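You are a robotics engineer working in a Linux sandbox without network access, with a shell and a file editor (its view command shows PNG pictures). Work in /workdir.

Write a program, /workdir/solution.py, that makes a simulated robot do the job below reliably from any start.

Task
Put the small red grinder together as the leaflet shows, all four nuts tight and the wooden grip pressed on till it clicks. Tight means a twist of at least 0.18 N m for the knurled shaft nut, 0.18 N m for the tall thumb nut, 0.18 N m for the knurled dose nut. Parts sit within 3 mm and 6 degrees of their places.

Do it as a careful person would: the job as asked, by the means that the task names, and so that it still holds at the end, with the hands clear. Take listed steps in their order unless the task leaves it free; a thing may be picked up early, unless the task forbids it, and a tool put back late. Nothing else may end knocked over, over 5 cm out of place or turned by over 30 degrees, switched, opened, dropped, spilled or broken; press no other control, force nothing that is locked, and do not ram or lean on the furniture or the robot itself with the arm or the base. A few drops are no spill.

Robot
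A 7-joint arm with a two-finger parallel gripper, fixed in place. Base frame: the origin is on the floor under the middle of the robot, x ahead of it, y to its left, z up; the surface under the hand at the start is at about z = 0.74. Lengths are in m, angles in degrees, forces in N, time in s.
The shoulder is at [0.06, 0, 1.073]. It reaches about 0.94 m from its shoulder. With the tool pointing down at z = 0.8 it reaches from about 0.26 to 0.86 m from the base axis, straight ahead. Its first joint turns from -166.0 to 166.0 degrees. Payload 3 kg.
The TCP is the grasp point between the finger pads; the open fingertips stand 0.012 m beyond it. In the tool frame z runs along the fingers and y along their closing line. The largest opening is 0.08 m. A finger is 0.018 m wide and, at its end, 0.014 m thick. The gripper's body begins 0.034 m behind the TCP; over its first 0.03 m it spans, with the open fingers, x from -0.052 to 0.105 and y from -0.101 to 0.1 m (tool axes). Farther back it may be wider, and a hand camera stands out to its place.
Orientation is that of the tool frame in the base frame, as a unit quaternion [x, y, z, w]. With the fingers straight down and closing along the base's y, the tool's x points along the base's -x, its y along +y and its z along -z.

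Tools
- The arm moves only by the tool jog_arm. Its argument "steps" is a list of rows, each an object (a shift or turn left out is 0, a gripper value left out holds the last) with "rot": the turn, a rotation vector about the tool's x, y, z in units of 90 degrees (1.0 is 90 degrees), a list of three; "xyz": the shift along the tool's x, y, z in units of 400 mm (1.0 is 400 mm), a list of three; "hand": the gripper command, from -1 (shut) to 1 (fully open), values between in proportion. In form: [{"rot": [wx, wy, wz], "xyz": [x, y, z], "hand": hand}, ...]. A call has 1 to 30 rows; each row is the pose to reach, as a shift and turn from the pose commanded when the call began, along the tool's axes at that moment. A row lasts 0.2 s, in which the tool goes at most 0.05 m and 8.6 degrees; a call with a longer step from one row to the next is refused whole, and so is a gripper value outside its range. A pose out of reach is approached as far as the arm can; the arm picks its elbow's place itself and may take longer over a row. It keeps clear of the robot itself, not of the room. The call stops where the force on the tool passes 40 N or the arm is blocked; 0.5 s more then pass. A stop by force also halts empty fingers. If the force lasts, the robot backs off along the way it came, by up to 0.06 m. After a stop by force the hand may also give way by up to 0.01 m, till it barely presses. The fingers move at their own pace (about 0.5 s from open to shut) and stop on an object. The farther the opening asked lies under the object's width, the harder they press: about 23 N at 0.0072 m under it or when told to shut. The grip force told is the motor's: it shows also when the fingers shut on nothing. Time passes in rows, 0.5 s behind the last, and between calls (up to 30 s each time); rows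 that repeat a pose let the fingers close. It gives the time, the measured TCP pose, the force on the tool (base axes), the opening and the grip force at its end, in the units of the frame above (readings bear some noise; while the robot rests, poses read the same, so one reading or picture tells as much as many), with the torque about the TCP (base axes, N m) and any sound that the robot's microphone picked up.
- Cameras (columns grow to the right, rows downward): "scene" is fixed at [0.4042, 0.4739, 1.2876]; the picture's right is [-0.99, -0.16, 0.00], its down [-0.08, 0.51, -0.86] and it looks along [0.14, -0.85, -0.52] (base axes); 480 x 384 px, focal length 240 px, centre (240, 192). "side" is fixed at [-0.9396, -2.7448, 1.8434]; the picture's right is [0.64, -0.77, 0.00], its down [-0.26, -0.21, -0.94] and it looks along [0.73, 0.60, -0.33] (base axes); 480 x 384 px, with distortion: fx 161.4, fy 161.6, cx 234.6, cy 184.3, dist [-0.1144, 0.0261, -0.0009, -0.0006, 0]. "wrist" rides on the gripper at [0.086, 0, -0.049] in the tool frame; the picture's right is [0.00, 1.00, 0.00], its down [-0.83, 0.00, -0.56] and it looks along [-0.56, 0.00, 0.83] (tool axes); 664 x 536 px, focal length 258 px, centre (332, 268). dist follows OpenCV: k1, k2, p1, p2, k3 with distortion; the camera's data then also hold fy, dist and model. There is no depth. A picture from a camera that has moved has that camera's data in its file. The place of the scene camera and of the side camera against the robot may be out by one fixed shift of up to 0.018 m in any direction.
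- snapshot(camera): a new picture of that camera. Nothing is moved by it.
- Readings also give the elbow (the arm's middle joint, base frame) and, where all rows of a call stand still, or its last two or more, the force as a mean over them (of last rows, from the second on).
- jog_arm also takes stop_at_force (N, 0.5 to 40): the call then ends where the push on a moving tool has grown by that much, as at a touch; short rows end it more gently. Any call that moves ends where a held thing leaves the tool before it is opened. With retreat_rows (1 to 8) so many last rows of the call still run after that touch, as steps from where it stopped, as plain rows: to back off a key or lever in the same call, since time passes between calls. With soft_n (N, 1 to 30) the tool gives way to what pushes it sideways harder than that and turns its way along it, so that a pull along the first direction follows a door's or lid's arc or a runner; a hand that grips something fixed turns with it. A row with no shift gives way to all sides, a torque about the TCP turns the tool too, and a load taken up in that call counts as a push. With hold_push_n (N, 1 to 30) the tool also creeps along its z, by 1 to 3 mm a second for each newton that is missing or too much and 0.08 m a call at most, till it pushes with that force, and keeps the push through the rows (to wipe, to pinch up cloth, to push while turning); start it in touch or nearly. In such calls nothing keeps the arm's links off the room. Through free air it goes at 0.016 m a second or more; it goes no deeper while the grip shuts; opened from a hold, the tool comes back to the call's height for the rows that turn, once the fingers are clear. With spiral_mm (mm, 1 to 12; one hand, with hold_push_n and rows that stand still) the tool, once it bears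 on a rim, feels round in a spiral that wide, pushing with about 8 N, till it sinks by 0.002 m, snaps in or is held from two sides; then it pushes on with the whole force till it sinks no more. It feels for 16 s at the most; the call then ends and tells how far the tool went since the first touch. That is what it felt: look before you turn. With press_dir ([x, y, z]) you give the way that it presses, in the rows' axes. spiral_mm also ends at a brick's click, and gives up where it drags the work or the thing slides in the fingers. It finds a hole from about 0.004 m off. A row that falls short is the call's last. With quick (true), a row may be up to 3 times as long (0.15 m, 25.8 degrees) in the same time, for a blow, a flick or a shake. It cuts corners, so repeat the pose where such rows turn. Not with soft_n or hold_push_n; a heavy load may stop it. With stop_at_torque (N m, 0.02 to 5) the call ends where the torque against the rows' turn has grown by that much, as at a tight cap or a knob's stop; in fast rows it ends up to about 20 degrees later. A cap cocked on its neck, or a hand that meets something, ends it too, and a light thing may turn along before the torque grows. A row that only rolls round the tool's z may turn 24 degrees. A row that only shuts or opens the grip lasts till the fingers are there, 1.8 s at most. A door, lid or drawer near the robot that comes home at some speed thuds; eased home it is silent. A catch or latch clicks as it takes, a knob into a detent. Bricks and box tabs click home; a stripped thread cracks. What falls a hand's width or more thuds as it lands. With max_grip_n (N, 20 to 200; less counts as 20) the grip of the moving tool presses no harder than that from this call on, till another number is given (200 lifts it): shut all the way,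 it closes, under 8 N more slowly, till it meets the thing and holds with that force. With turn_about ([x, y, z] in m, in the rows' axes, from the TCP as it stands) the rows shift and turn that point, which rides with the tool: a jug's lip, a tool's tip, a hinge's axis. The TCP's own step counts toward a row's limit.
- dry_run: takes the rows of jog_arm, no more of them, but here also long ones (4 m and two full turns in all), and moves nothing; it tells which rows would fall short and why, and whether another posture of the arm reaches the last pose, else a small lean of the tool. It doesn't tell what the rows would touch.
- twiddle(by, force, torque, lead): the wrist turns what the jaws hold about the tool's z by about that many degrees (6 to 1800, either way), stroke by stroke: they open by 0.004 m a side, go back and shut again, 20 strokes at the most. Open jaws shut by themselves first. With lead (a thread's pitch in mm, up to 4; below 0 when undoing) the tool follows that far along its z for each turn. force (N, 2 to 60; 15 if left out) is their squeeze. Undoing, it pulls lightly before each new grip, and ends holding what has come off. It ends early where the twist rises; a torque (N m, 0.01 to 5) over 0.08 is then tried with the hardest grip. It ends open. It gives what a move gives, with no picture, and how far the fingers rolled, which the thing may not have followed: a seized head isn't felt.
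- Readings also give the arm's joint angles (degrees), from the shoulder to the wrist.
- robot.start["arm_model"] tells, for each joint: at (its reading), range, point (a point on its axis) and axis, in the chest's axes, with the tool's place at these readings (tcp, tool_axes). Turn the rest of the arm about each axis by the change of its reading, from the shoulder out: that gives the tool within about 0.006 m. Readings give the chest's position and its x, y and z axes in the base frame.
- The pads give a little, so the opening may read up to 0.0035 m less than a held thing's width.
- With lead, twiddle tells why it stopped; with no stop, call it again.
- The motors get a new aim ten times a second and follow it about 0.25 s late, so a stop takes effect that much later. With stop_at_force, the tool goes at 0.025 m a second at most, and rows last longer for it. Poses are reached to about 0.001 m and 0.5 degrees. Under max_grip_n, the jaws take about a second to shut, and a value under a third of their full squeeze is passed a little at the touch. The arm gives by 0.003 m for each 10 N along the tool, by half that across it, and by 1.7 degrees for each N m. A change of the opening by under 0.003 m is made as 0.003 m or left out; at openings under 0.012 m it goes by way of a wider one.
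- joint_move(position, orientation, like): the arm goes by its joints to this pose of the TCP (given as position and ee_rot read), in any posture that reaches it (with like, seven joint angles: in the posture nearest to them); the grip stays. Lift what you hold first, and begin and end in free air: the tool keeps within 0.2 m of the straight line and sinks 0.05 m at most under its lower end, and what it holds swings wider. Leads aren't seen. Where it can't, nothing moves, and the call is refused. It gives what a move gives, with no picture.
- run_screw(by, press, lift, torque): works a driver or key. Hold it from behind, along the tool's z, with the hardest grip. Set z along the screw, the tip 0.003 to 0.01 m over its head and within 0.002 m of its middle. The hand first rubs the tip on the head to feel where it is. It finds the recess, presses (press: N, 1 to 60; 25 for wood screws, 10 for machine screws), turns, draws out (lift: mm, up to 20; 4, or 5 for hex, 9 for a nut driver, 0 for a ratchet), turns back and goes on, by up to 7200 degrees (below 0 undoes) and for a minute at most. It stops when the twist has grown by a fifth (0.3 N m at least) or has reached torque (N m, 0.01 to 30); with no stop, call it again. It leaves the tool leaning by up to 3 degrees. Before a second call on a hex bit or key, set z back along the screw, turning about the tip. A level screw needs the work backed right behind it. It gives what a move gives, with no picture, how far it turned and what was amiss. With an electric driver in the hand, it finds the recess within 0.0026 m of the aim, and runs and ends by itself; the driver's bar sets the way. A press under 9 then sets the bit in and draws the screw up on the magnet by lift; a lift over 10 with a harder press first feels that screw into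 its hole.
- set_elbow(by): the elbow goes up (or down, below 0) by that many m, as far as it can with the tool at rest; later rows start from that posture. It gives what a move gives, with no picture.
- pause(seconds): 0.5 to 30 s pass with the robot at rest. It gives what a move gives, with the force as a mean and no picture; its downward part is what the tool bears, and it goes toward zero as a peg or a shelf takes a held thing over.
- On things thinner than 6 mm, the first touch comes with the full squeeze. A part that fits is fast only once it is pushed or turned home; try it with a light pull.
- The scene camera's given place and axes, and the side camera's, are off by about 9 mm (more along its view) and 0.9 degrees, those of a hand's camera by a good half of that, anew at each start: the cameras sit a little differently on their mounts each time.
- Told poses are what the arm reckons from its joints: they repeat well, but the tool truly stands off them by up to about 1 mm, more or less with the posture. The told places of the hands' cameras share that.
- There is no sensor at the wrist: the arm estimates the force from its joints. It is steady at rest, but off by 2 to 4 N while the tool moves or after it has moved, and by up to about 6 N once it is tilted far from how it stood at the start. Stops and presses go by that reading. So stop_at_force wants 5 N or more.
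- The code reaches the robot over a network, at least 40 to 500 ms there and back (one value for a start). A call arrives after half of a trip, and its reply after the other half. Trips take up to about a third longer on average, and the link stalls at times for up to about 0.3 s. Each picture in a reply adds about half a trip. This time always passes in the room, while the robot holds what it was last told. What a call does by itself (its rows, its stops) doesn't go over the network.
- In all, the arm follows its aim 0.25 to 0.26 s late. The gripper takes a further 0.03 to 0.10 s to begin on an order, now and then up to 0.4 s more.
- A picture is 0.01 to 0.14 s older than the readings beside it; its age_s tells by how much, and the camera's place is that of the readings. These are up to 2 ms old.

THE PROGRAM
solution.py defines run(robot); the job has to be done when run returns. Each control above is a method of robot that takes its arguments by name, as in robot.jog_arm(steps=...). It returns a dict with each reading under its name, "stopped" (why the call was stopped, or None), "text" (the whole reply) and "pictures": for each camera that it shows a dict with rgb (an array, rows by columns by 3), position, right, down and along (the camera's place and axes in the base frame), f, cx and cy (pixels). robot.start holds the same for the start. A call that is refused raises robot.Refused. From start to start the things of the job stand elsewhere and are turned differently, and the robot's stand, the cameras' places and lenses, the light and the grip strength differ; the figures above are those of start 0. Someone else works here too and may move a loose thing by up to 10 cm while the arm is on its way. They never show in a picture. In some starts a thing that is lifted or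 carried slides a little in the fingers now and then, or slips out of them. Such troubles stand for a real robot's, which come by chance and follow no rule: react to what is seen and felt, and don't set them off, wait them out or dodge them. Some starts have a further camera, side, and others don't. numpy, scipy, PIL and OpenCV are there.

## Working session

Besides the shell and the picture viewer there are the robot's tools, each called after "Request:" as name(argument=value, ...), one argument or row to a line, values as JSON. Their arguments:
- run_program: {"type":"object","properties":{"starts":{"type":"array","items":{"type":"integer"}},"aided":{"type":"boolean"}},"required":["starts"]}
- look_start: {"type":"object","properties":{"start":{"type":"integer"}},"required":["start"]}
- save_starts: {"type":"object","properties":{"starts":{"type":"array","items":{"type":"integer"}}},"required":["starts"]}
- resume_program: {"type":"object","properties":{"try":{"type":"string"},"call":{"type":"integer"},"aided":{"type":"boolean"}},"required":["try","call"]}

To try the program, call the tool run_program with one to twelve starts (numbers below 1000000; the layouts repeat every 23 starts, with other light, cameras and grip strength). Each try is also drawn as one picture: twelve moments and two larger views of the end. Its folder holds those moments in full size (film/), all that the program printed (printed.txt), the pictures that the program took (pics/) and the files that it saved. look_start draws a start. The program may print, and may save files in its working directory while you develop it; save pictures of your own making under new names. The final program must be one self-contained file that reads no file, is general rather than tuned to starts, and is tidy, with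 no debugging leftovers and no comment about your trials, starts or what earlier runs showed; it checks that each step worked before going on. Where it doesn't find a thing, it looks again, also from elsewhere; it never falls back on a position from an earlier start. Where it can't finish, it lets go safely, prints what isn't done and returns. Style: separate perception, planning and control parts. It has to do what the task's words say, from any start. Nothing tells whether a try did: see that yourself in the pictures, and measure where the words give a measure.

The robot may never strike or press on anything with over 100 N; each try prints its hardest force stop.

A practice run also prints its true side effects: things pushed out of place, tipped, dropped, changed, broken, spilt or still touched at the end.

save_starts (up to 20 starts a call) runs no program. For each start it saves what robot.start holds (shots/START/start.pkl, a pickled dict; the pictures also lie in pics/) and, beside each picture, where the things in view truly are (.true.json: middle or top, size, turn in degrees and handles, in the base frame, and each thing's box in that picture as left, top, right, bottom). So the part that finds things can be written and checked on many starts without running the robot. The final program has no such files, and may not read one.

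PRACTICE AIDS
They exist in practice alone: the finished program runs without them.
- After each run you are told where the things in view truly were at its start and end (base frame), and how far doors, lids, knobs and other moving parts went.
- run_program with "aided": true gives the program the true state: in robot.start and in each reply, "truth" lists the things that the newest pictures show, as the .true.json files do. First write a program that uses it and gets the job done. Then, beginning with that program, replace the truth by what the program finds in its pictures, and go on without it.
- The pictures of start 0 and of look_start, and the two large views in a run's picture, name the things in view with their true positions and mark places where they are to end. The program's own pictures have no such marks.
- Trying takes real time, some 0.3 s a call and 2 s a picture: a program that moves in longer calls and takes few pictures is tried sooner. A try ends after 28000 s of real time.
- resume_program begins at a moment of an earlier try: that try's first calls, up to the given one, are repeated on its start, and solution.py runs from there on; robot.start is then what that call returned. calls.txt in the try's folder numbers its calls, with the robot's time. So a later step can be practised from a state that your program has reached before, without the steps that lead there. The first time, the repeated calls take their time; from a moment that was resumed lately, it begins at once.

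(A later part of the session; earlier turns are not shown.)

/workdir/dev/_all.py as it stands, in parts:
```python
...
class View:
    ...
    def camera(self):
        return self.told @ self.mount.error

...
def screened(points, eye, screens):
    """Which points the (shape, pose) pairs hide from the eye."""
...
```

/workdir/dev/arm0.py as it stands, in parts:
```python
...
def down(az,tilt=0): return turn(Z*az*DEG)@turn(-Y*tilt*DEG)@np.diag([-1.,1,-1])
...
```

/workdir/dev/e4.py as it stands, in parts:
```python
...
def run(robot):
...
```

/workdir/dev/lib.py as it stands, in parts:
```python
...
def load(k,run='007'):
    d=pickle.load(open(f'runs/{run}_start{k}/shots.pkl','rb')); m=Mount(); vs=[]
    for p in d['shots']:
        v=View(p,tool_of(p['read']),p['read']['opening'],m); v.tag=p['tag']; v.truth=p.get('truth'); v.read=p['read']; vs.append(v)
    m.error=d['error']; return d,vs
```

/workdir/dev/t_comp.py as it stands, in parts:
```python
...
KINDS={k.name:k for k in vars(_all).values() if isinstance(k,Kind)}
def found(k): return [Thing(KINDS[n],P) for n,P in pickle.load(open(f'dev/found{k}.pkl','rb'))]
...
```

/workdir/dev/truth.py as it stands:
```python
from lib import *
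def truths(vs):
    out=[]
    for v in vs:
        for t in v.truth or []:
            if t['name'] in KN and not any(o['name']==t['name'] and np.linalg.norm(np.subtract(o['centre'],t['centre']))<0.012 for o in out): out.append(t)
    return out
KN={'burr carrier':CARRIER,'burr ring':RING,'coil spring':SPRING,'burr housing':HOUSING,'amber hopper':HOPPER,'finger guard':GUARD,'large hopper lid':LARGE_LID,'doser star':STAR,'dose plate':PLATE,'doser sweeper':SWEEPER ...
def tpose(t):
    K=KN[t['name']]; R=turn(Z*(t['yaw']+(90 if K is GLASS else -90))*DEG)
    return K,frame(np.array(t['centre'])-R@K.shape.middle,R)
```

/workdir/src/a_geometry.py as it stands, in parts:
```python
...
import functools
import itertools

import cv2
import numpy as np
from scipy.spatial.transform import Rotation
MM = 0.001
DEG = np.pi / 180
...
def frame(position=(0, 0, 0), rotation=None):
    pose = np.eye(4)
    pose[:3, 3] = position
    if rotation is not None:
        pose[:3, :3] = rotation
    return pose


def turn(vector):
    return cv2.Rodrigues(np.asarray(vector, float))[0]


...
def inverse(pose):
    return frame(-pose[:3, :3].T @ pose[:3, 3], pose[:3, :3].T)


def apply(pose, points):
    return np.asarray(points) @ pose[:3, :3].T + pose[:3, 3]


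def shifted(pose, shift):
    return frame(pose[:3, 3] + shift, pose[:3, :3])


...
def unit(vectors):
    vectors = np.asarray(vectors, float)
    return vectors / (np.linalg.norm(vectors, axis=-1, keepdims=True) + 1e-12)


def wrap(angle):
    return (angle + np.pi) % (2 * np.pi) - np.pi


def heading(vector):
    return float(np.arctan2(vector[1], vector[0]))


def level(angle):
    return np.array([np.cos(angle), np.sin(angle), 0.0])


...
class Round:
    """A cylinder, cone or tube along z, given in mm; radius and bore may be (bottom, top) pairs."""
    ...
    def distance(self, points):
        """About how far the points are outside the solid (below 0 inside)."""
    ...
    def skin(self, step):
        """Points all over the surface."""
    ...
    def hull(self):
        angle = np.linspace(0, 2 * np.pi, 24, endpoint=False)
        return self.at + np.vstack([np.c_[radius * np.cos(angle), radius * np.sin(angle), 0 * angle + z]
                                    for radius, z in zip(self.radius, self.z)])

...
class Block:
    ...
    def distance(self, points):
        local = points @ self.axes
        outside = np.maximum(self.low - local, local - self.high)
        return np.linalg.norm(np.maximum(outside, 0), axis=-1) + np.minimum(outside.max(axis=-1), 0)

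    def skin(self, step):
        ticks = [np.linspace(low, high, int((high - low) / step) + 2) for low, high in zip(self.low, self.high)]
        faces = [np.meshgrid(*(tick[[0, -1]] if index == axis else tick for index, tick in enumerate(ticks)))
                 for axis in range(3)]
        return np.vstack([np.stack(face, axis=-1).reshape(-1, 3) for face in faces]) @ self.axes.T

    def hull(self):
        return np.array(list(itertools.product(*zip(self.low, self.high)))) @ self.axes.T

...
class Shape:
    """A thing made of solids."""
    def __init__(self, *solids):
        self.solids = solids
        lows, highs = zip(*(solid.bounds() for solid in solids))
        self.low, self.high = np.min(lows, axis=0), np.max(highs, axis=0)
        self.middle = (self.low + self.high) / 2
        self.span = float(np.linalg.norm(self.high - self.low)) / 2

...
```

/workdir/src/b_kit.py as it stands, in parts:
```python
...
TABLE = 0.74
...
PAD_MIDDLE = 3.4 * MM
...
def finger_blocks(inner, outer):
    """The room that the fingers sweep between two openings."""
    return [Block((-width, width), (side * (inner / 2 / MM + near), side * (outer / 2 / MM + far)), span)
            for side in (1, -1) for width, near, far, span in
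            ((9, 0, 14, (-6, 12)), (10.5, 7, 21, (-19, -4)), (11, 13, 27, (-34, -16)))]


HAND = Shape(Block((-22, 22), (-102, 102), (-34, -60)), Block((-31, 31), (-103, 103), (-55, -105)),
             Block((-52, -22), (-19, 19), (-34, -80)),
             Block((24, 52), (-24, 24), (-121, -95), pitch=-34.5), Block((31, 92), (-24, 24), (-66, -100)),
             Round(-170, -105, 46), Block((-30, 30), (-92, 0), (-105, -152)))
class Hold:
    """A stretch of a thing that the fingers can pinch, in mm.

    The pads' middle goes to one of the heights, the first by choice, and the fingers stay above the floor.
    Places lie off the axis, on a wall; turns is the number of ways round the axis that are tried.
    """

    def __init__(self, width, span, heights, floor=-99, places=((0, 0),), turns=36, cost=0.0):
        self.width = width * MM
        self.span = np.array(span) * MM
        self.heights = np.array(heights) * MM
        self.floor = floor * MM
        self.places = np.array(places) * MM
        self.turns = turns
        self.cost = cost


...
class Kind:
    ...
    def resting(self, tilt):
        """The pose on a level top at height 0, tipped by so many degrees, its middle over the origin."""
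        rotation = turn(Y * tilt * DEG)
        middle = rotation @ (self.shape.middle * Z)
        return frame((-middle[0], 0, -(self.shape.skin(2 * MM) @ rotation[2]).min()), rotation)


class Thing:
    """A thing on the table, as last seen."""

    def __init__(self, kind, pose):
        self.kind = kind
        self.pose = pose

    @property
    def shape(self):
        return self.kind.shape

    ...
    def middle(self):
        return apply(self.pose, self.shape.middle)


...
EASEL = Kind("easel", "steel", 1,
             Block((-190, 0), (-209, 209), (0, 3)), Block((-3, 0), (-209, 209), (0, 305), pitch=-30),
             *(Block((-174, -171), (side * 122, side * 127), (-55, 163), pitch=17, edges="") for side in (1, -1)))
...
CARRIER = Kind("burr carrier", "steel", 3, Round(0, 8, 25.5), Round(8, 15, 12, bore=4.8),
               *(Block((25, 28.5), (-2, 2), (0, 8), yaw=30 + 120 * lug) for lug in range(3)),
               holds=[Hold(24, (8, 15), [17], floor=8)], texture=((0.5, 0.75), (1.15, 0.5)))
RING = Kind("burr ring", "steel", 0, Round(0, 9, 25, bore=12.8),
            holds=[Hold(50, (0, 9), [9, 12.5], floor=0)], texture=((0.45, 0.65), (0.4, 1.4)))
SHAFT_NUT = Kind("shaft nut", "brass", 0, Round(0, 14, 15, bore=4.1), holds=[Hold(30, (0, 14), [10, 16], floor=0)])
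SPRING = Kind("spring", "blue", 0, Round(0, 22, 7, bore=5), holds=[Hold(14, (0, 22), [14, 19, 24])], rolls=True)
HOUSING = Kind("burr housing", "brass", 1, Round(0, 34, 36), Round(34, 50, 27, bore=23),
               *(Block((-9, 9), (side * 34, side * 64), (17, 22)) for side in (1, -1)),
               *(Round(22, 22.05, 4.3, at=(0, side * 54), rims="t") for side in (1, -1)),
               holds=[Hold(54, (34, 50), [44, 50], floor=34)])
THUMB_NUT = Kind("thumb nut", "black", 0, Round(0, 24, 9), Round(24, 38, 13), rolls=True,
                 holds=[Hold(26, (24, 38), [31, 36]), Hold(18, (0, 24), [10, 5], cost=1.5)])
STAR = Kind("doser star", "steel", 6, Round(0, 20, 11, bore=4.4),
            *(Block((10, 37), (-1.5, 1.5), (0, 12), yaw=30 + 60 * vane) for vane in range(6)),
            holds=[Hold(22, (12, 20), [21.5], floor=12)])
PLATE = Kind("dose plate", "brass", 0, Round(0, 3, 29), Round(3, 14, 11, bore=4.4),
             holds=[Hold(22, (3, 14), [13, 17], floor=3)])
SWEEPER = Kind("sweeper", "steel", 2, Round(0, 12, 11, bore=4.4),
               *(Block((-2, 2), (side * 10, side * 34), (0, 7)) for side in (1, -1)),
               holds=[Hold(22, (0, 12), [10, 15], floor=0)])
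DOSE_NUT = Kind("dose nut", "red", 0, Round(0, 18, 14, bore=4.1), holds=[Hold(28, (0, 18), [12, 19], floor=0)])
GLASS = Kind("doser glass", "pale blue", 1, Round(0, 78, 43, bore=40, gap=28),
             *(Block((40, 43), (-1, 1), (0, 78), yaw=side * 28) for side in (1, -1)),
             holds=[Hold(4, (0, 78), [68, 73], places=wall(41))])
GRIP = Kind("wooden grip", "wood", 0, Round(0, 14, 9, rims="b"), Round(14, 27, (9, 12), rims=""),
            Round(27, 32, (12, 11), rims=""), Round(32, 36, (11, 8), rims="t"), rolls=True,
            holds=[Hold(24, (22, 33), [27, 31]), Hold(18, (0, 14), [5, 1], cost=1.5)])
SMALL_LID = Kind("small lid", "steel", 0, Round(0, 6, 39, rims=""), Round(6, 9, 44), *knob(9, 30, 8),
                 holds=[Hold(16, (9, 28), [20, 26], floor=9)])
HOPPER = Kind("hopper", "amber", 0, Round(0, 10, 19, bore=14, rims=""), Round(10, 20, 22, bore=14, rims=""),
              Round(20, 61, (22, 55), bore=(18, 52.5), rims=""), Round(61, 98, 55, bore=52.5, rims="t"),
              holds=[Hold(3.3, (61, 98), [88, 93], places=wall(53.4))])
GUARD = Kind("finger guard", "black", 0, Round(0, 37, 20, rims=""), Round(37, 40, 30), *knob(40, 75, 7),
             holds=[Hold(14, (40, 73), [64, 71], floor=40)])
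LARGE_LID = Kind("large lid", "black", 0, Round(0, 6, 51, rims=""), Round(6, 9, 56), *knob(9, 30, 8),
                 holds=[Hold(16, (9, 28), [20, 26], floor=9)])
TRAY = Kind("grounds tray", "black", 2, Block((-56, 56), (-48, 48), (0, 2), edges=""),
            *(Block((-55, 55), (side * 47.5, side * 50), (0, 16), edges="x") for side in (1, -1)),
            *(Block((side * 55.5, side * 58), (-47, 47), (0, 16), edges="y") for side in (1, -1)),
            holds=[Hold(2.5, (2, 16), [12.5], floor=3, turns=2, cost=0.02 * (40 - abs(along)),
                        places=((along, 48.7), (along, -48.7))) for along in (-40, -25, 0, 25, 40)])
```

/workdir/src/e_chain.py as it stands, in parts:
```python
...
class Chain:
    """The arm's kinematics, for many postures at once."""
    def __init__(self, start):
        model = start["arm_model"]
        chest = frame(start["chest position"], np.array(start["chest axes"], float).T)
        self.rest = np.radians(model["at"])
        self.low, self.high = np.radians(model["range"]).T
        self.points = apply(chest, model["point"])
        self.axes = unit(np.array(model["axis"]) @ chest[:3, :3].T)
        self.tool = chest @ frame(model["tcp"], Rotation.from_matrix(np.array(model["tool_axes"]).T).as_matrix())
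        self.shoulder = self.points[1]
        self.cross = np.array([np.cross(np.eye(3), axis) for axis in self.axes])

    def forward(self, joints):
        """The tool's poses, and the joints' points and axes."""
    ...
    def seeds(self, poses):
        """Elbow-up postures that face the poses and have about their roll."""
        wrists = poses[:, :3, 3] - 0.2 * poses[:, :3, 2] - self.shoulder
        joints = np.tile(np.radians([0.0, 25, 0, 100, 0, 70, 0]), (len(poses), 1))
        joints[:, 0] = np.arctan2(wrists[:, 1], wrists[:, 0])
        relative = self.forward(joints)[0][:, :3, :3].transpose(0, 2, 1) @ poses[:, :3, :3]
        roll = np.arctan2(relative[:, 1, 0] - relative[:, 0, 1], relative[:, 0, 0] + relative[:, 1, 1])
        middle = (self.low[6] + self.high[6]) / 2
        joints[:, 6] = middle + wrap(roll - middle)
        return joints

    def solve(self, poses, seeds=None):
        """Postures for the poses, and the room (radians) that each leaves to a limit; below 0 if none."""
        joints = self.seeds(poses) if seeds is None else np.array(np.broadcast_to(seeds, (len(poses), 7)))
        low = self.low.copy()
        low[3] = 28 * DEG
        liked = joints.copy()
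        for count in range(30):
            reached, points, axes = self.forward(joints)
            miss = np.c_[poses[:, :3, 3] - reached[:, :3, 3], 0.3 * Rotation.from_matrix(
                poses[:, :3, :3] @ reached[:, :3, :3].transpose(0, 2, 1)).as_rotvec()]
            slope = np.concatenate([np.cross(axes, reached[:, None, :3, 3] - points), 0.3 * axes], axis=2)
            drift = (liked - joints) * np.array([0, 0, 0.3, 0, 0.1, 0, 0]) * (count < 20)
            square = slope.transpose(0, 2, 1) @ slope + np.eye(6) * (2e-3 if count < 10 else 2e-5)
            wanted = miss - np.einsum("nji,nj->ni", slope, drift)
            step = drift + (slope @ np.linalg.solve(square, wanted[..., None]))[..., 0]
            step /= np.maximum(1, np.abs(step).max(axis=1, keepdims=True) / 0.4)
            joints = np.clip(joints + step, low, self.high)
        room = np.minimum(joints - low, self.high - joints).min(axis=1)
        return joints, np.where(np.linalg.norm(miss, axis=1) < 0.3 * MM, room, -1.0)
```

```bash
cd /workdir
cat > src/f_plan.py <<'EOF'


# The least gap that will do and the gap that is ample, for each part of the robot.
FINGER_ROOM, HAND_ROOM, LINK_ROOM = np.array([[1, 6], [3.5, 15], [55, 85]]) * MM
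HAND_POINTS = HAND.skin(10 * MM)[HAND.distance(HAND.skin(10 * MM)) > -2 * MM]
HAND_CORNERS = np.vstack([solid.hull() for solid in HAND.solids])
UP = ()


@functools.lru_cache(maxsize=None)
def finger_points(inner, outer):
    return Shape(*finger_blocks(inner, outer)).skin(3.5 * MM)


def crowding(gap, room):
    """The cost of coming so near to something."""
    return np.inf if gap < room[0] else 3 * max(0.0, (room[1] - gap) / (room[1] - room[0])) ** 2


def swept(points, way):
    """The points all along a way out, which leads by its corners and then straight up."""
    corners = np.array([np.zeros(3), *way, (way[-1] if way else 0) + 0.3 * Z])
    lengths = np.r_[0, np.cumsum(np.linalg.norm(np.diff(corners, axis=0), axis=1))]
    stops = np.r_[0, 4, 9, 16, 26, 40, 60:300:28] * MM
    return points + np.array([np.interp(stops, lengths, axis) for axis in corners.T]).T[:, None]


class Room:
    """What the arm has to keep clear of: things, and a level floor."""

    def __init__(self, things, floor=TABLE):
        self.things = list(things)
        self.floor = floor

    def without(self, *things):
        return Room([thing for thing in self.things if thing not in things], self.floor)

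    def gap(self, points, most):
        """How near the points come to any thing, up to the most that matters."""
        points = points.reshape(-1, 3)
        low, high = points.min(axis=0), points.max(axis=0)
        for thing in self.things:
            if (thing.low < high + most).all() and (thing.high > low - most).all():
                near = apply(inverse(thing.pose), within(points, thing.low - most, thing.high + most))
                for solid, (first, last) in zip(thing.shape.solids, thing.shape.boxes) if len(near) else ():
                    most = min(most, solid.distance(within(near, first - most, last + most)).min(initial=most))
                    if most < -3 * MM:
                        return most
        return most

    def crowding(self, points, room):
        return crowding(self.gap(points, room[1]), room)

    def height(self, points):
        return points[..., 2].min() - self.floor


def within(points, low, high):
    for axis in (2, 0, 1):
        points = points[(points[:, axis] > low[axis]) & (points[:, axis] < high[axis])]
    return points


class Grasps:
    """Poses of the tool in a thing's frame. A row holds one grasp and those that the thing's symmetry makes of it."""

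    def __init__(self, kind, grasps):
        poses, self.widths, self.costs = map(np.array, zip(*grasps))
        count = kind.folds or 36
        turns = np.array([frame(rotation=turn(Z * 2 * np.pi * index / count)) for index in range(count)])
        self.poses = turns @ poses[:, None]


@functools.lru_cache(maxsize=None)
def all_grasps(kind):
    """Every pinch across the thing's axis, with the tool leaning any way about the fingers' closing line."""
    leans = np.r_[0:45:5, 45:141 if kind.rolls else 61:7.5] * DEG
    grasps = []
    for hold, lean in itertools.product(kind.holds, np.r_[leans, -leans[1:]]):
        rotation = turn(Y * lean) @ np.diag([-1.0, 1, -1])
        lowest = hold.floor + 1.8 * MM + 8.6 * MM * np.cos(lean) + 9 * MM * abs(np.sin(lean))
        yaws = np.arange(0, 360 / kind.folds, 360 / hold.turns) * DEG if kind.folds else [0.0]
        for (rank, height), place, back in itertools.product(
                enumerate(np.unique(np.maximum(hold.heights, lowest))), hold.places, hold.backs if lean else [0]):
            pose = frame(np.r_[place, height] + back * np.sign(lean) * X - PAD_MIDDLE * rotation[:, 2], rotation)
            line = apply(inverse(pose), np.r_[place, 0] + np.linspace(*hold.span, 100)[:, None] * Z)
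            contact = np.mean(np.abs(line[:, ::2] - [0, PAD_MIDDLE]).max(axis=1) < 8.5 * MM) * np.ptp(hold.span)
            cost = hold.cost + 0.4 * rank + back / (6 * MM) + 2 * max(0.0, 1 - contact / (9 * MM))
            for yaw in yaws if contact > 4 * MM else ():
                turned = frame(rotation=turn(Z * yaw)) @ pose
                pinch = apply(turned, finger_points(hold.width + 2 * MM, hold.width + 2 * MM))
                if kind.shape.distance(pinch).min() > 0.2 * MM:
                    grasps.append((turned, hold.width, cost))
    return Grasps(kind, grasps)


class Access(NamedTuple):
    """How the hand gets at a thing: its way out when open, and its way out when it holds the thing."""
    cost: float
    thing: Thing
    grasp: np.ndarray
    joints: np.ndarray
    width: float
    opening: float
    open_way: tuple
    held_way: tuple


class Site:
    """The ways to get at a thing at one pose, worked out as they are asked for.

    For a place where the thing is to be put, held_way says how it gets there.
    """

    def __init__(self, chain, room, thing, grasps, held_way=None, cost=0.0):
        self.chain = chain
        self.others = room.without(thing)
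        self.room = Room(self.others.things + [thing], room.floor)
        self.thing = thing
        self.grasps = grasps
        self.held_way = held_way
        self.tools = thing.pose @ grasps.poses
        lean = np.arccos(np.clip(-self.tools[..., 2, 2], -1, 1))
        heights = self.tools[..., 2, 3] - room.floor
        clear = ((heights + (self.tools[..., 2, :3] @ HAND_CORNERS.T).min(axis=-1) > HAND_ROOM[0])
                 & (heights + self.tools[..., 2, 2] * 12 * MM > FINGER_ROOM[0]) & (lean < 75 * DEG))
        self.bounds = np.where(clear, cost + (lean / (30 * DEG)) ** 2, np.inf)
        self.joints = np.full(lean.shape + (7,), np.nan)
        self.accesses = {}
        self.lifts = {}

    def reach(self, rows):
        """Finds the arm's postures for these rows of grasps, and raises their bounds by how strained they are."""
        fresh = np.zeros(self.bounds.shape, bool)
        fresh[rows] = np.isfinite(self.bounds[rows]) & np.isnan(self.joints[rows, :, 0])
        if fresh.any():
            self.joints[fresh], slack = self.chain.solve(self.tools[fresh])
            self.bounds[fresh] += self.chain.strain(self.joints[fresh], slack)

    def best(self, row, limit=np.inf):
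        """The cheapest access in a row of grasps, if it costs less than the limit."""
        self.reach([row])
        best = None
        for column in np.argsort(self.bounds[row]):
            if self.bounds[row, column] >= limit:
                break
            if (row, column) not in self.accesses:
                self.accesses[row, column] = self.assess(row, column)
            access = self.accesses[row, column]
            if access and access.cost < limit:
                best, limit = access, access.cost - 0.05
        return best

    def assess(self, row, column):
        tool, width, joints = self.tools[row, column], self.grasps.widths[row], self.joints[row, column]
        hand = apply(tool, HAND_POINTS)
        shut = apply(tool, finger_points(width, width))
        if (self.others.gap(shut, FINGER_ROOM[0]) < FINGER_ROOM[0] or self.room.height(shut) < FINGER_ROOM[0]
                or self.room.gap(hand, HAND_ROOM[0]) < HAND_ROOM[0]):
            return None
        back = -60 * MM * tool[:3, 2]
        ways = [(0.0, UP)] + [(0.5, (back,))] * bool(tool[2, 2] > -0.98)
        best = np.inf, None, None
        for extra, way in ways:
            extra += self.room.crowding(swept(hand, way), HAND_ROOM)
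            for play in np.array([6.5, 4.5, 2.8]) * MM:
                if extra + crowding(play, FINGER_ROOM) < best[0]:
                    opening = max(width + 2 * play, 13 * MM)
                    fingers = apply(tool, finger_points(opening, opening))
                    gap = min(self.room.gap(swept(fingers, way), FINGER_ROOM[1]), 3 * self.room.height(fingers))
                    best = min(best, (extra + crowding(gap, FINGER_ROOM), opening, way), key=operator.itemgetter(0))
        cost, opening, open_way = best
        if cost == np.inf:
            return None
        cost += (self.bounds[row, column] + self.room.crowding(self.chain.links(joints[None]), LINK_ROOM)
                 + 0.3 * crowding(self.room.height(hand), HAND_ROOM) + 0.5 * self.others.crowding(shut, FINGER_ROOM))
        for extra, way in self.held_ways(back) if cost < np.inf else ():
            if (self.others.gap(swept(hand, way), HAND_ROOM[0]) >= HAND_ROOM[0]
                    and self.others.gap(swept(shut, way), FINGER_ROOM[0]) >= FINGER_ROOM[0]):
                return Access(cost + extra, self.thing, self.grasps.poses[row, column], joints, width, opening, open_way, way)
        return None

    def held_ways(self, back):
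        """The ways by which the thing itself can leave its place, and their costs."""
        if self.held_way is not None:
            yield 0.0, self.held_way
            return
        rise = 4 * MM * Z
        sideways = [(rise, rise + 45 * MM * level(angle)) for angle in np.arange(0, 360, 30) * DEG]
        for cost, way in [(0.0, UP), (1.0, (rise, rise + back))] + [(1.5, way) for way in sideways]:
            key = np.round(way, 3).tobytes()
            if key not in self.lifts:
                points = apply(self.thing.pose, self.thing.shape.skin(self.thing.shape.span / 7))
                least = min(self.others.gap(points, 3 * MM), 3 * MM) - 1.5 * MM
                self.lifts[key] = self.others.gap(swept(points, way), 3 * MM) > max(least, -2 * MM)
            if self.lifts[key]:
                yield cost, way


class Transfer(NamedTuple):
    cost: float
    pick: Access
    place: Access


def pair(pick, places, limit=np.inf):
    """The cheapest way to take a thing from its site to one of the places without letting go."""
    costs, best = pick.grasps.costs, None
    batch = 150 // pick.bounds.shape[1]
    for place in places:
        bounds = costs + pick.bounds.min(axis=1) + place.bounds.min(axis=1)
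        order = np.argsort(bounds)
        for rank, row in enumerate(order):
            if bounds[row] >= limit:
                break
            if rank % batch == 0:
                pick.reach(order[rank:rank + batch])
                place.reach(order[rank:rank + batch])
            last = place.best(row, limit - costs[row] - pick.bounds[row].min())
            first = last and pick.best(row, limit - costs[row] - last.cost)
            if first:
                best = Transfer(costs[row] + first.cost + last.cost, first, last)
                limit = 0.9 * best.cost - 0.1
    return best


def gaze(target, distance, azimuth, lean):
    """A camera that looks at the target, leaning from straight down toward the azimuth."""
    rotation = turn(Z * azimuth) @ turn(-Y * lean) @ np.array([Y, X, -Z])
    return frame(target - distance * rotation[:, 2], rotation)


class Planner:
    """Chooses grasps, places to look from and ways between them."""

    def __init__(self, chain):
        self.chain = chain

    def seats(self, room, step, body, grasps):
        """The sites at which a step's part may be let go: on its seat or, where that is too tight, just above."""
        return [Site(self.chain, room, Thing(step.kind, shifted(step.landing(body), drop * Z)), grasps,
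                     tuple(body[:3, :3] @ corner for corner in step.way), drop / (2.5 * MM)) for drop in step.drops]

    def spare_places(self, room, thing, grasps):
        """Sites on the emptiest spot of the table, with the thing turned every way in which it can rest."""
        others = room.without(thing)
        feet = np.float32([other.pose[:2, 3] for other in room.things if other.kind is not EASEL])
        cells = np.mgrid[-0.8:0.8:0.02, -0.8:0.8:0.02].reshape(2, -1).T
        cells = [cell for cell in cells if cv2.pointPolygonTest(cv2.convexHull(feet), tuple(cell), True) > -0.01
                 and 0.35 < np.linalg.norm(cell) < 0.72]
        column = np.outer([0.01, 0.05, 0.1, 0.2], Z)
        spot = max(cells, key=lambda cell: others.gap(np.r_[cell, TABLE] + column, thing.shape.span + 0.08)
                   - 0.2 * abs(np.linalg.norm(cell) - 0.52) - 0.03 * np.linalg.norm(cell - thing.pose[:2, 3]))
        rests = [(0, 0.0), (90, 0.0), (102, 0.5), (115, 1.5)] if thing.kind.rolls else [(0, 0.0)]
        return [Site(self.chain, others, Thing(thing.kind, frame(np.r_[spot, TABLE + MM], turn(Z * yaw * DEG))
                                               @ thing.kind.resting(tilt)), grasps, UP, cost)
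                for tilt, cost in rests for yaw in (range(0, 360, 30) if tilt or thing.kind.folds else [0])]

    def transfer(self, room, thing, step, body):
        """The next move that brings the thing to the step's seat, and whether it ends there.

        If it cannot go there at once, it is put down elsewhere to be gripped anew, or a neighbour is put aside.
        """
        grasps = all_grasps(thing.kind)
        pick = Site(self.chain, room, thing, grasps)
        seats = self.seats(room.without(thing), step, body, grasps)
        direct = pair(pick, seats)
        if direct and direct.cost < 12:
            return direct, True
        detour = self.detour(room, pick, seats, direct.cost - 3 if direct else np.inf)
        if direct and not detour:
            return direct, True
        return detour or self.clearing(room, thing), False

    def detour(self, room, pick, seats, limit):
        """The best move to a spare place from which the thing can go on to its seat."""
        best = None
        for place in self.spare_places(room, pick.thing, pick.grasps):
            first = pair(pick, [place], limit)
            if first:
                settled = place.thing.pose if place.thing.pose[2, 2] > 0.9 else frame(
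                    place.thing.middle * [1, 1, 0] + TABLE * Z, turn(Z * heading(place.thing.pose[:3, 2]))
                ) @ pick.thing.kind.resting(90)
                second = pair(Site(self.chain, place.others, Thing(pick.thing.kind, settled), pick.grasps), seats,
                              min(limit - first.cost, 14))
                if second:
                    best, limit = first, 0.85 * (first.cost + second.cost)
        return best

    def clearing(self, room, thing):
        """A move that takes away the nearest loose thing, if that is near enough to be in the way."""
        points = apply(thing.pose, thing.shape.skin(thing.shape.span / 4))
        near = sorted(((Room([other]).gap(points, 0.1) - 0.3 * other.shape.high[2], index)
                       for index, other in enumerate(room.things) if other is not thing and other.loose))
        for other in [room.things[index] for gap, index in near if gap < 0.06]:
            grasps = all_grasps(other.kind)
            move = pair(Site(self.chain, room, other, grasps), self.spare_places(room, other, grasps))
            if move:
                return move
        return None

    def vantage(self, room, joints, mount, points, distance, earlier=(), leans=(34, 22, 46, 10, 58)):
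        """A tool pose and posture from which the camera sees the points, from another side than the earlier views."""
        target = points.mean(axis=0)
        choices = list(itertools.product((1, 1.25, 1.6), range(len(leans)), np.arange(0, 360, 20) * DEG))
        cameras = np.array([gaze(target, scale * distance, azimuth, leans[rank] * DEG) for scale, rank, azimuth in choices])
        tools = cameras @ inverse(mount.true)
        postures, slack = self.chain.solve(tools)
        costs = (np.array([3 * (scale - 1) + 0.25 * rank for scale, rank, _ in choices])
                 + self.chain.strain(postures, slack) + 0.2 * np.abs(postures - joints).max(axis=1))
        for view in earlier:
            apart = np.arccos(np.clip(unit(target - view.camera[:3, 3]) @ cameras[:, :3, 2].T, -1, 1))
            costs += 4 * np.maximum(0, 1 - apart / (45 * DEG))
        screens = [(thing.shape, thing.pose) for thing in room.things if thing.high[2] > points[:, 2].min() + 20 * MM]
        best, limit = None, np.inf
        for index in np.argsort(costs):
            if costs[index] >= limit:
                break
            moving = apply(tools[index], np.vstack([HAND_POINTS, finger_points(0.08, 0.08)]))
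            if (room.height(moving) > 20 * MM and room.gap(swept(moving, UP), 20 * MM) >= 20 * MM
                    and room.gap(self.chain.links(postures[index][None]), 70 * MM) >= 70 * MM):
                cost = costs[index] + 6 * screened(points, cameras[index, :3, 3], screens).mean()
                if cost < limit:
                    best, limit = (tools[index], postures[index]), cost - 0.2
        return best

    def route(self, room, start, joints, goal, goal_joints, carried):
        """Legs of tool poses from start to goal: up, across as the joints swing, and down.

        carried are the points of the fingers and of what they hold, in the tool's frame.
        """
        moving = np.vstack([HAND_POINTS, carried])
        for height in np.arange(min(start[2, 3], goal[2, 3]), TABLE + 0.56, 0.025):
            ends = np.array([start, goal])
            ends[:, 2, 3] = np.maximum(ends[:, 2, 3], height)
            (first, last), slack = self.chain.solve(ends, np.array([joints, goal_joints]))
            if slack.min() < 0:
                continue
            postures = np.linspace(first, last, 2 + int(np.abs(last - first).max() / (3 * DEG)))
            arc = self.chain.forward(postures)[0]
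            points = moving @ arc[:, :3, :3].transpose(0, 2, 1) + arc[:, None, :3, 3]
            if (room.height(points) > 15 * MM and room.gap(self.chain.links(postures), 62 * MM) >= 62 * MM
                    and all(room.gap(chunk, 14 * MM) >= 14 * MM for chunk in np.array_split(points, 1 + len(arc) // 8))):
                return [ends[:1], np.vstack([arc[1:-1], ends[1:]]), goal[None]]
        return None
EOF
python3 - <<'EOF'
import re
p='src/a_geometry.py'; s=open(p).read()
s=s.replace("import itertools\n","import itertools\nimport operator\nfrom typing import NamedTuple\n")
s=s.replace("""        lows, highs = zip(*(solid.bounds() for solid in solids))
""","""        self.boxes = [solid.bounds() for solid in solids]
        lows, highs = zip(*self.boxes)
""")
open(p,'w').write(s)
p='src/e_chain.py'; s=open(p).read()
s+='''
    def strain(self, joints, slack):
        """The cost of postures that are near a limit."""
        cost = 1.5 * np.maximum(0, 1 - slack / (25 * DEG)) ** 2 + 0.04 * (joints[:, 6] - self.middle[6]) ** 2
        return np.where(slack > 1 * DEG, cost, np.inf)

    def links(self, joints):
        """The middles of balls, 55 mm in radius, that hold the forearm and the wrist."""
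        _, points, axes = self.forward(joints)
        elbow, wrist, flange = points[:, 3], points[:, 5], points[:, 6] - 0.1 * axes[:, 6]
        forearm = [wrist + share * (elbow - wrist) + side * (1 - share) * 70 * MM * axes[:, 5]
                   for share in (0, 0.15, 0.3, 0.5, 0.75, 1) for side in (-1, 0, 1)]
        return np.stack(forearm + [flange, (flange + wrist) / 2], axis=1)
'''
s=s.replace("""        self.points = apply(chest""","""        self.middle = (self.low + self.high) / 2
        self.points = apply(chest""")
s=s.replace("""        middle = (self.low[6] + self.high[6]) / 2
        joints[:, 6] = middle + wrap(roll - middle)""","""        joints[:, 6] = self.middle[6] + wrap(roll - self.middle[6])""")
s=s.replace("and the room (radians) that each leaves to a limit","and the slack (radians) that each leaves to a limit")
s=s.replace("room = np.minimum(joints - low","slack = np.minimum(joints - low").replace("0.3 * MM, room, -1.0","0.3 * MM, slack, -1.0")
open(p,'w').write(s)
p='src/b_kit.py'; s=open(p).read()
s=s.replace('''    The pads' middle goes to one of the heights, the first by choice, and the fingers stay above the floor.
    Places lie off the axis, on a wall; turns is the number of ways round the axis that are tried.
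    """

    def __init__(self, width, span, heights, floor=-99, places=((0, 0),), turns=36, cost=0.0):''','''    The pads' middle goes to one of the heights, the lowest by choice, and the fingers stay above the floor.
    It may stop short of the axis by one of the backs. Places lie off the axis, on a wall; turns is the
    number of ways round the axis that are tried.
    """

    def __init__(self, width, span, heights, floor=-99, backs=(0,), places=((0, 0),), turns=36, cost=0.0):''')
s=s.replace('''        self.places = np.array(places) * MM
''','''        self.backs = np.array(backs) * MM
        self.places = np.array(places) * MM
''')
s=s.replace('''    def __init__(self, kind, pose):
        self.kind = kind
        self.pose = pose

''','''    def __init__(self, kind, pose, loose=False):
        self.kind = kind
        self.loose = loose
        self.move(pose)

    def move(self, pose):
        self.pose = pose
        corners = apply(pose, np.vstack([solid.hull() for solid in self.shape.solids]))
        self.low, self.high = corners.min(axis=0), corners.max(axis=0)

''')
s=s.replace("holds=[Hold(14, (0, 22), [14, 19, 24])], rolls=True)","rolls=True,\n              holds=[Hold(14, (0, 22), [12, 17, 22], backs=(0, 4, 6, 8))])")
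s=s.replace("Hold(26, (24, 38), [31, 36]), Hold(18, (0, 24), [10, 5], cost=1.5)","Hold(26, (24, 38), [31, 36], backs=(0, 3)), Hold(16, (0, 24), [5, 10], backs=(0, 4), cost=1.5)")
s=s.replace("Hold(24, (22, 33), [27, 31]), Hold(18, (0, 14), [5, 1], cost=1.5)","Hold(24, (22, 33), [27, 31], backs=(0, 3)), Hold(18, (0, 14), [1, 5], backs=(0, 4), cost=1.5)")
s=s.replace("Round(0, 24, 9), Round(24, 38, 13)","Round(0, 24, 8), Round(24, 38, 13)")
s+='''


class Step:
    """One part of the leaflet, in mm in the grinder's frame.

    The part meets its shaft or socket `entry` above its seat and, left to itself, stops `proud` of it.
    finish names what takes it the rest of the way. It may be let go one of the drops too high.
    """

    def __init__(self, kind, seat, entry, proud=0, finish=None, yaw=0, drops=(0, 4, 8), short=0, way=()):
        self.kind = kind
        self.seat = frame(np.array(seat) * MM, turn(Z * yaw * DEG))
        self.entry = entry * MM
        self.offset = np.array([short, 0, proud]) * MM
        self.finish = finish
        self.drops = np.array(drops) * MM
        self.way = np.array(way) * MM

    def landing(self, body):
        return body @ shifted(self.seat, self.offset)


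STEPS = (
    Step(CARRIER, (0, 0, 145), 29),
    Step(RING, (0, 0, 153), 21),
    Step(SHAFT_NUT, (0, 0, 160), 14, proud=9, finish="screw", drops=(0,)),
    *(Step(SPRING, (0, side * 54, 145), 44, drops=(0, 6, 12, 18)) for side in (1, -1)),
    Step(HOUSING, (0, 0, 145), 27, proud=5),
    *(Step(THUMB_NUT, (0, side * 54, 167), 22, proud=17, finish="screw", drops=(0,)) for side in (1, -1)),
    Step(STAR, (112, 0, 100), 57),
    Step(PLATE, (112, 0, 120), 37),
    Step(SWEEPER, (112, 0, 134), 23),
    Step(DOSE_NUT, (112, 0, 146), 11, proud=6, finish="screw", drops=(0,)),
    Step(GLASS, (112, 0, 100), 77, yaw=180),
    Step(GRIP, (112, 90, 90), 12, finish="press", drops=(0,)),
    Step(SMALL_LID, (112, 0, 172), 6),
    Step(HOPPER, (0, 0, 185), 10),
    Step(GUARD, (0, 0, 205), 78, drops=(0, 4, 8, 14)),
    Step(LARGE_LID, (0, 0, 277), 6),
    Step(TRAY, (134, 0, 16), 8, finish="push", drops=(0,), short=34, way=((0, 0, 1.5), (58, 0, 1.5))))
'''
open(p,'w').write(s)
EOF
cat > dev/t_plan.py <<'EOF'
from t_comp import *
def desc(a,body):
    T=a.thing.pose@a.grasp; L=inverse(body)@T
    return f"c{a.cost:.1f} lean{np.degrees(np.arccos(-T[2,2])):.0f} o{(a.opening-a.width)*500:.0f}{'B' if a.open_way else ''}{'S' if a.held_way else ''}"
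for k in map(int,sys.argv[1:]):
    d=pickle.load(open(f'runs/007_start{k}/shots.pkl','rb')); body=d['body']; F=found(k); P=Planner(Chain(d['start'])); out=[]
    for t in F:
        t.loose=bool(t.kind.holds)
        if t.kind is SPRING and t.pose[2,2]<-.9: t.move(frame(t.pose[:3,3]-0.022*Z))
    T0=time.time()
    for step in STEPS:
        for n in range(4):
            t0=time.time(); th=next(t for t in F if t.kind is step.kind and t.loose)
            mv,direct=P.transfer(Room(F),th,step,body)
            if mv is None: out.append(f"{step.kind.name}: NONE {time.time()-t0:.0f}s"); direct=True
            else: out.append(f"{mv.pick.thing.kind.name}{'' if direct else '(aside)'}: {mv.cost:.1f} [{desc(mv.pick,body)}|{desc(mv.place,body)} dz{(mv.place.thing.pose[2,3]-step.landing(body)[2,3])*1000*direct:.0f}] {time.time()-t0:.0f}s")
            if direct: th.move(body@step.seat); th.loose=False; break
            p=mv.place.thing; mv.pick.thing.move(p.pose if p.pose[2,2]>.9 else frame(p.middle*[1,1,0]+TABLE*Z,turn(Z*heading(p.pose[:3,2])))@p.kind.resting(90))
    print(k,f'{time.time()-T0:.0f}s',*out,sep='\n  ',flush=True)
EOF
timeout 550 python3 dev/t_plan.py 0
```

```text
/workdir/dev/_all.py:1189: RuntimeWarning: invalid value encountered in scalar subtract
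  last = place.best(row, limit - costs[row] - pick.bounds[row].min())
```

```bash
cd /workdir && cat > dev/t.py <<'EOF'
from t_comp import *
import cProfile,pstats
for K in KINDS.values():
    if K.holds:
        t=time.time(); g=all_grasps(K); print(K.name,g.poses.shape[:2],round(time.time()-t,1),flush=True)
k=0
d=pickle.load(open(f'runs/007_start{k}/shots.pkl','rb')); body=d['body']; F=found(k); P=Planner(Chain(d['start']))
print(len(HAND_POINTS),len(finger_points(.03,.03)))
th=next(t for t in F if t.kind is CARRIER)
cProfile.run('mv,direct=P.transfer(Room(F),th,STEPS[0],body)','v/prof'); pstats.Stats('v/prof').sort_stats('cumtime').print_stats(14)
print(mv.cost,direct)
EOF
timeout 300 python3 dev/t.py 2>&1 | cut -c1-150
```

```text
burr carrier (60, 3) 0.0
burr ring (30, 36) 0.0
shaft nut (46, 36) 0.0
spring (499, 36) 0.1
burr housing (1656, 1) 0.8
thumb nut (340, 36) 0.1
doser star (114, 6) 0.1
dose plate (38, 36) 0.0
sweeper (486, 2) 0.2
dose nut (46, 36) 0.0
doser glass (1380, 1) 1.0
wooden grip (336, 36) 0.1
small lid (46, 36) 0.0
hopper (52, 36) 0.0
finger guard (46, 36) 0.0
large lid (46, 36) 0.0
grounds tray (226, 2) 0.2
2054 1644
Sat Jan  2 02:28:31 2027    v/prof

         1992292 function calls in 9.680 seconds

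   Ordered by: cumulative time
   List reduced from 205 to 14 due to restriction <14>

   ncalls  tottime  percall  cumtime  percall filename:lineno(function)
        1    0.000    0.000    9.681    9.681 {built-in method builtins.exec}
        1    0.000    0.000    9.680    9.680 <string>:1(<module>)
        1    0.000    0.000    9.680    9.680 /workdir/dev/_all.py:1229(transfer)
        1    0.001    0.001    9.679    9.679 /workdir/dev/_all.py:1176(pair)
      179    0.008    0.000    9.534    0.053 /workdir/dev/_all.py:1110(best)
      383    0.163    0.000    9.518    0.025 /workdir/dev/_all.py:1124(assess)
     3716    0.527    0.000    8.484    0.002 /workdir/dev/_all.py:1008(gap)
   316904    3.646    0.000    3.646    0.000 {method 'reduce' of 'numpy.ufunc' objects}
    74374    2.434    0.000    2.434    0.000 /workdir/dev/_all.py:1028(within)
     1108    0.010    0.000    1.871    0.002 /workdir/dev/_all.py:1021(crowding)
    74883    0.030    0.000    1.818    0.000 {method 'min' of 'numpy.ndarray' objects}
    37677    0.017    0.000    1.670    0.000 {method 'max' of 'numpy.ndarray' objects}


5.640313827732717 True
```

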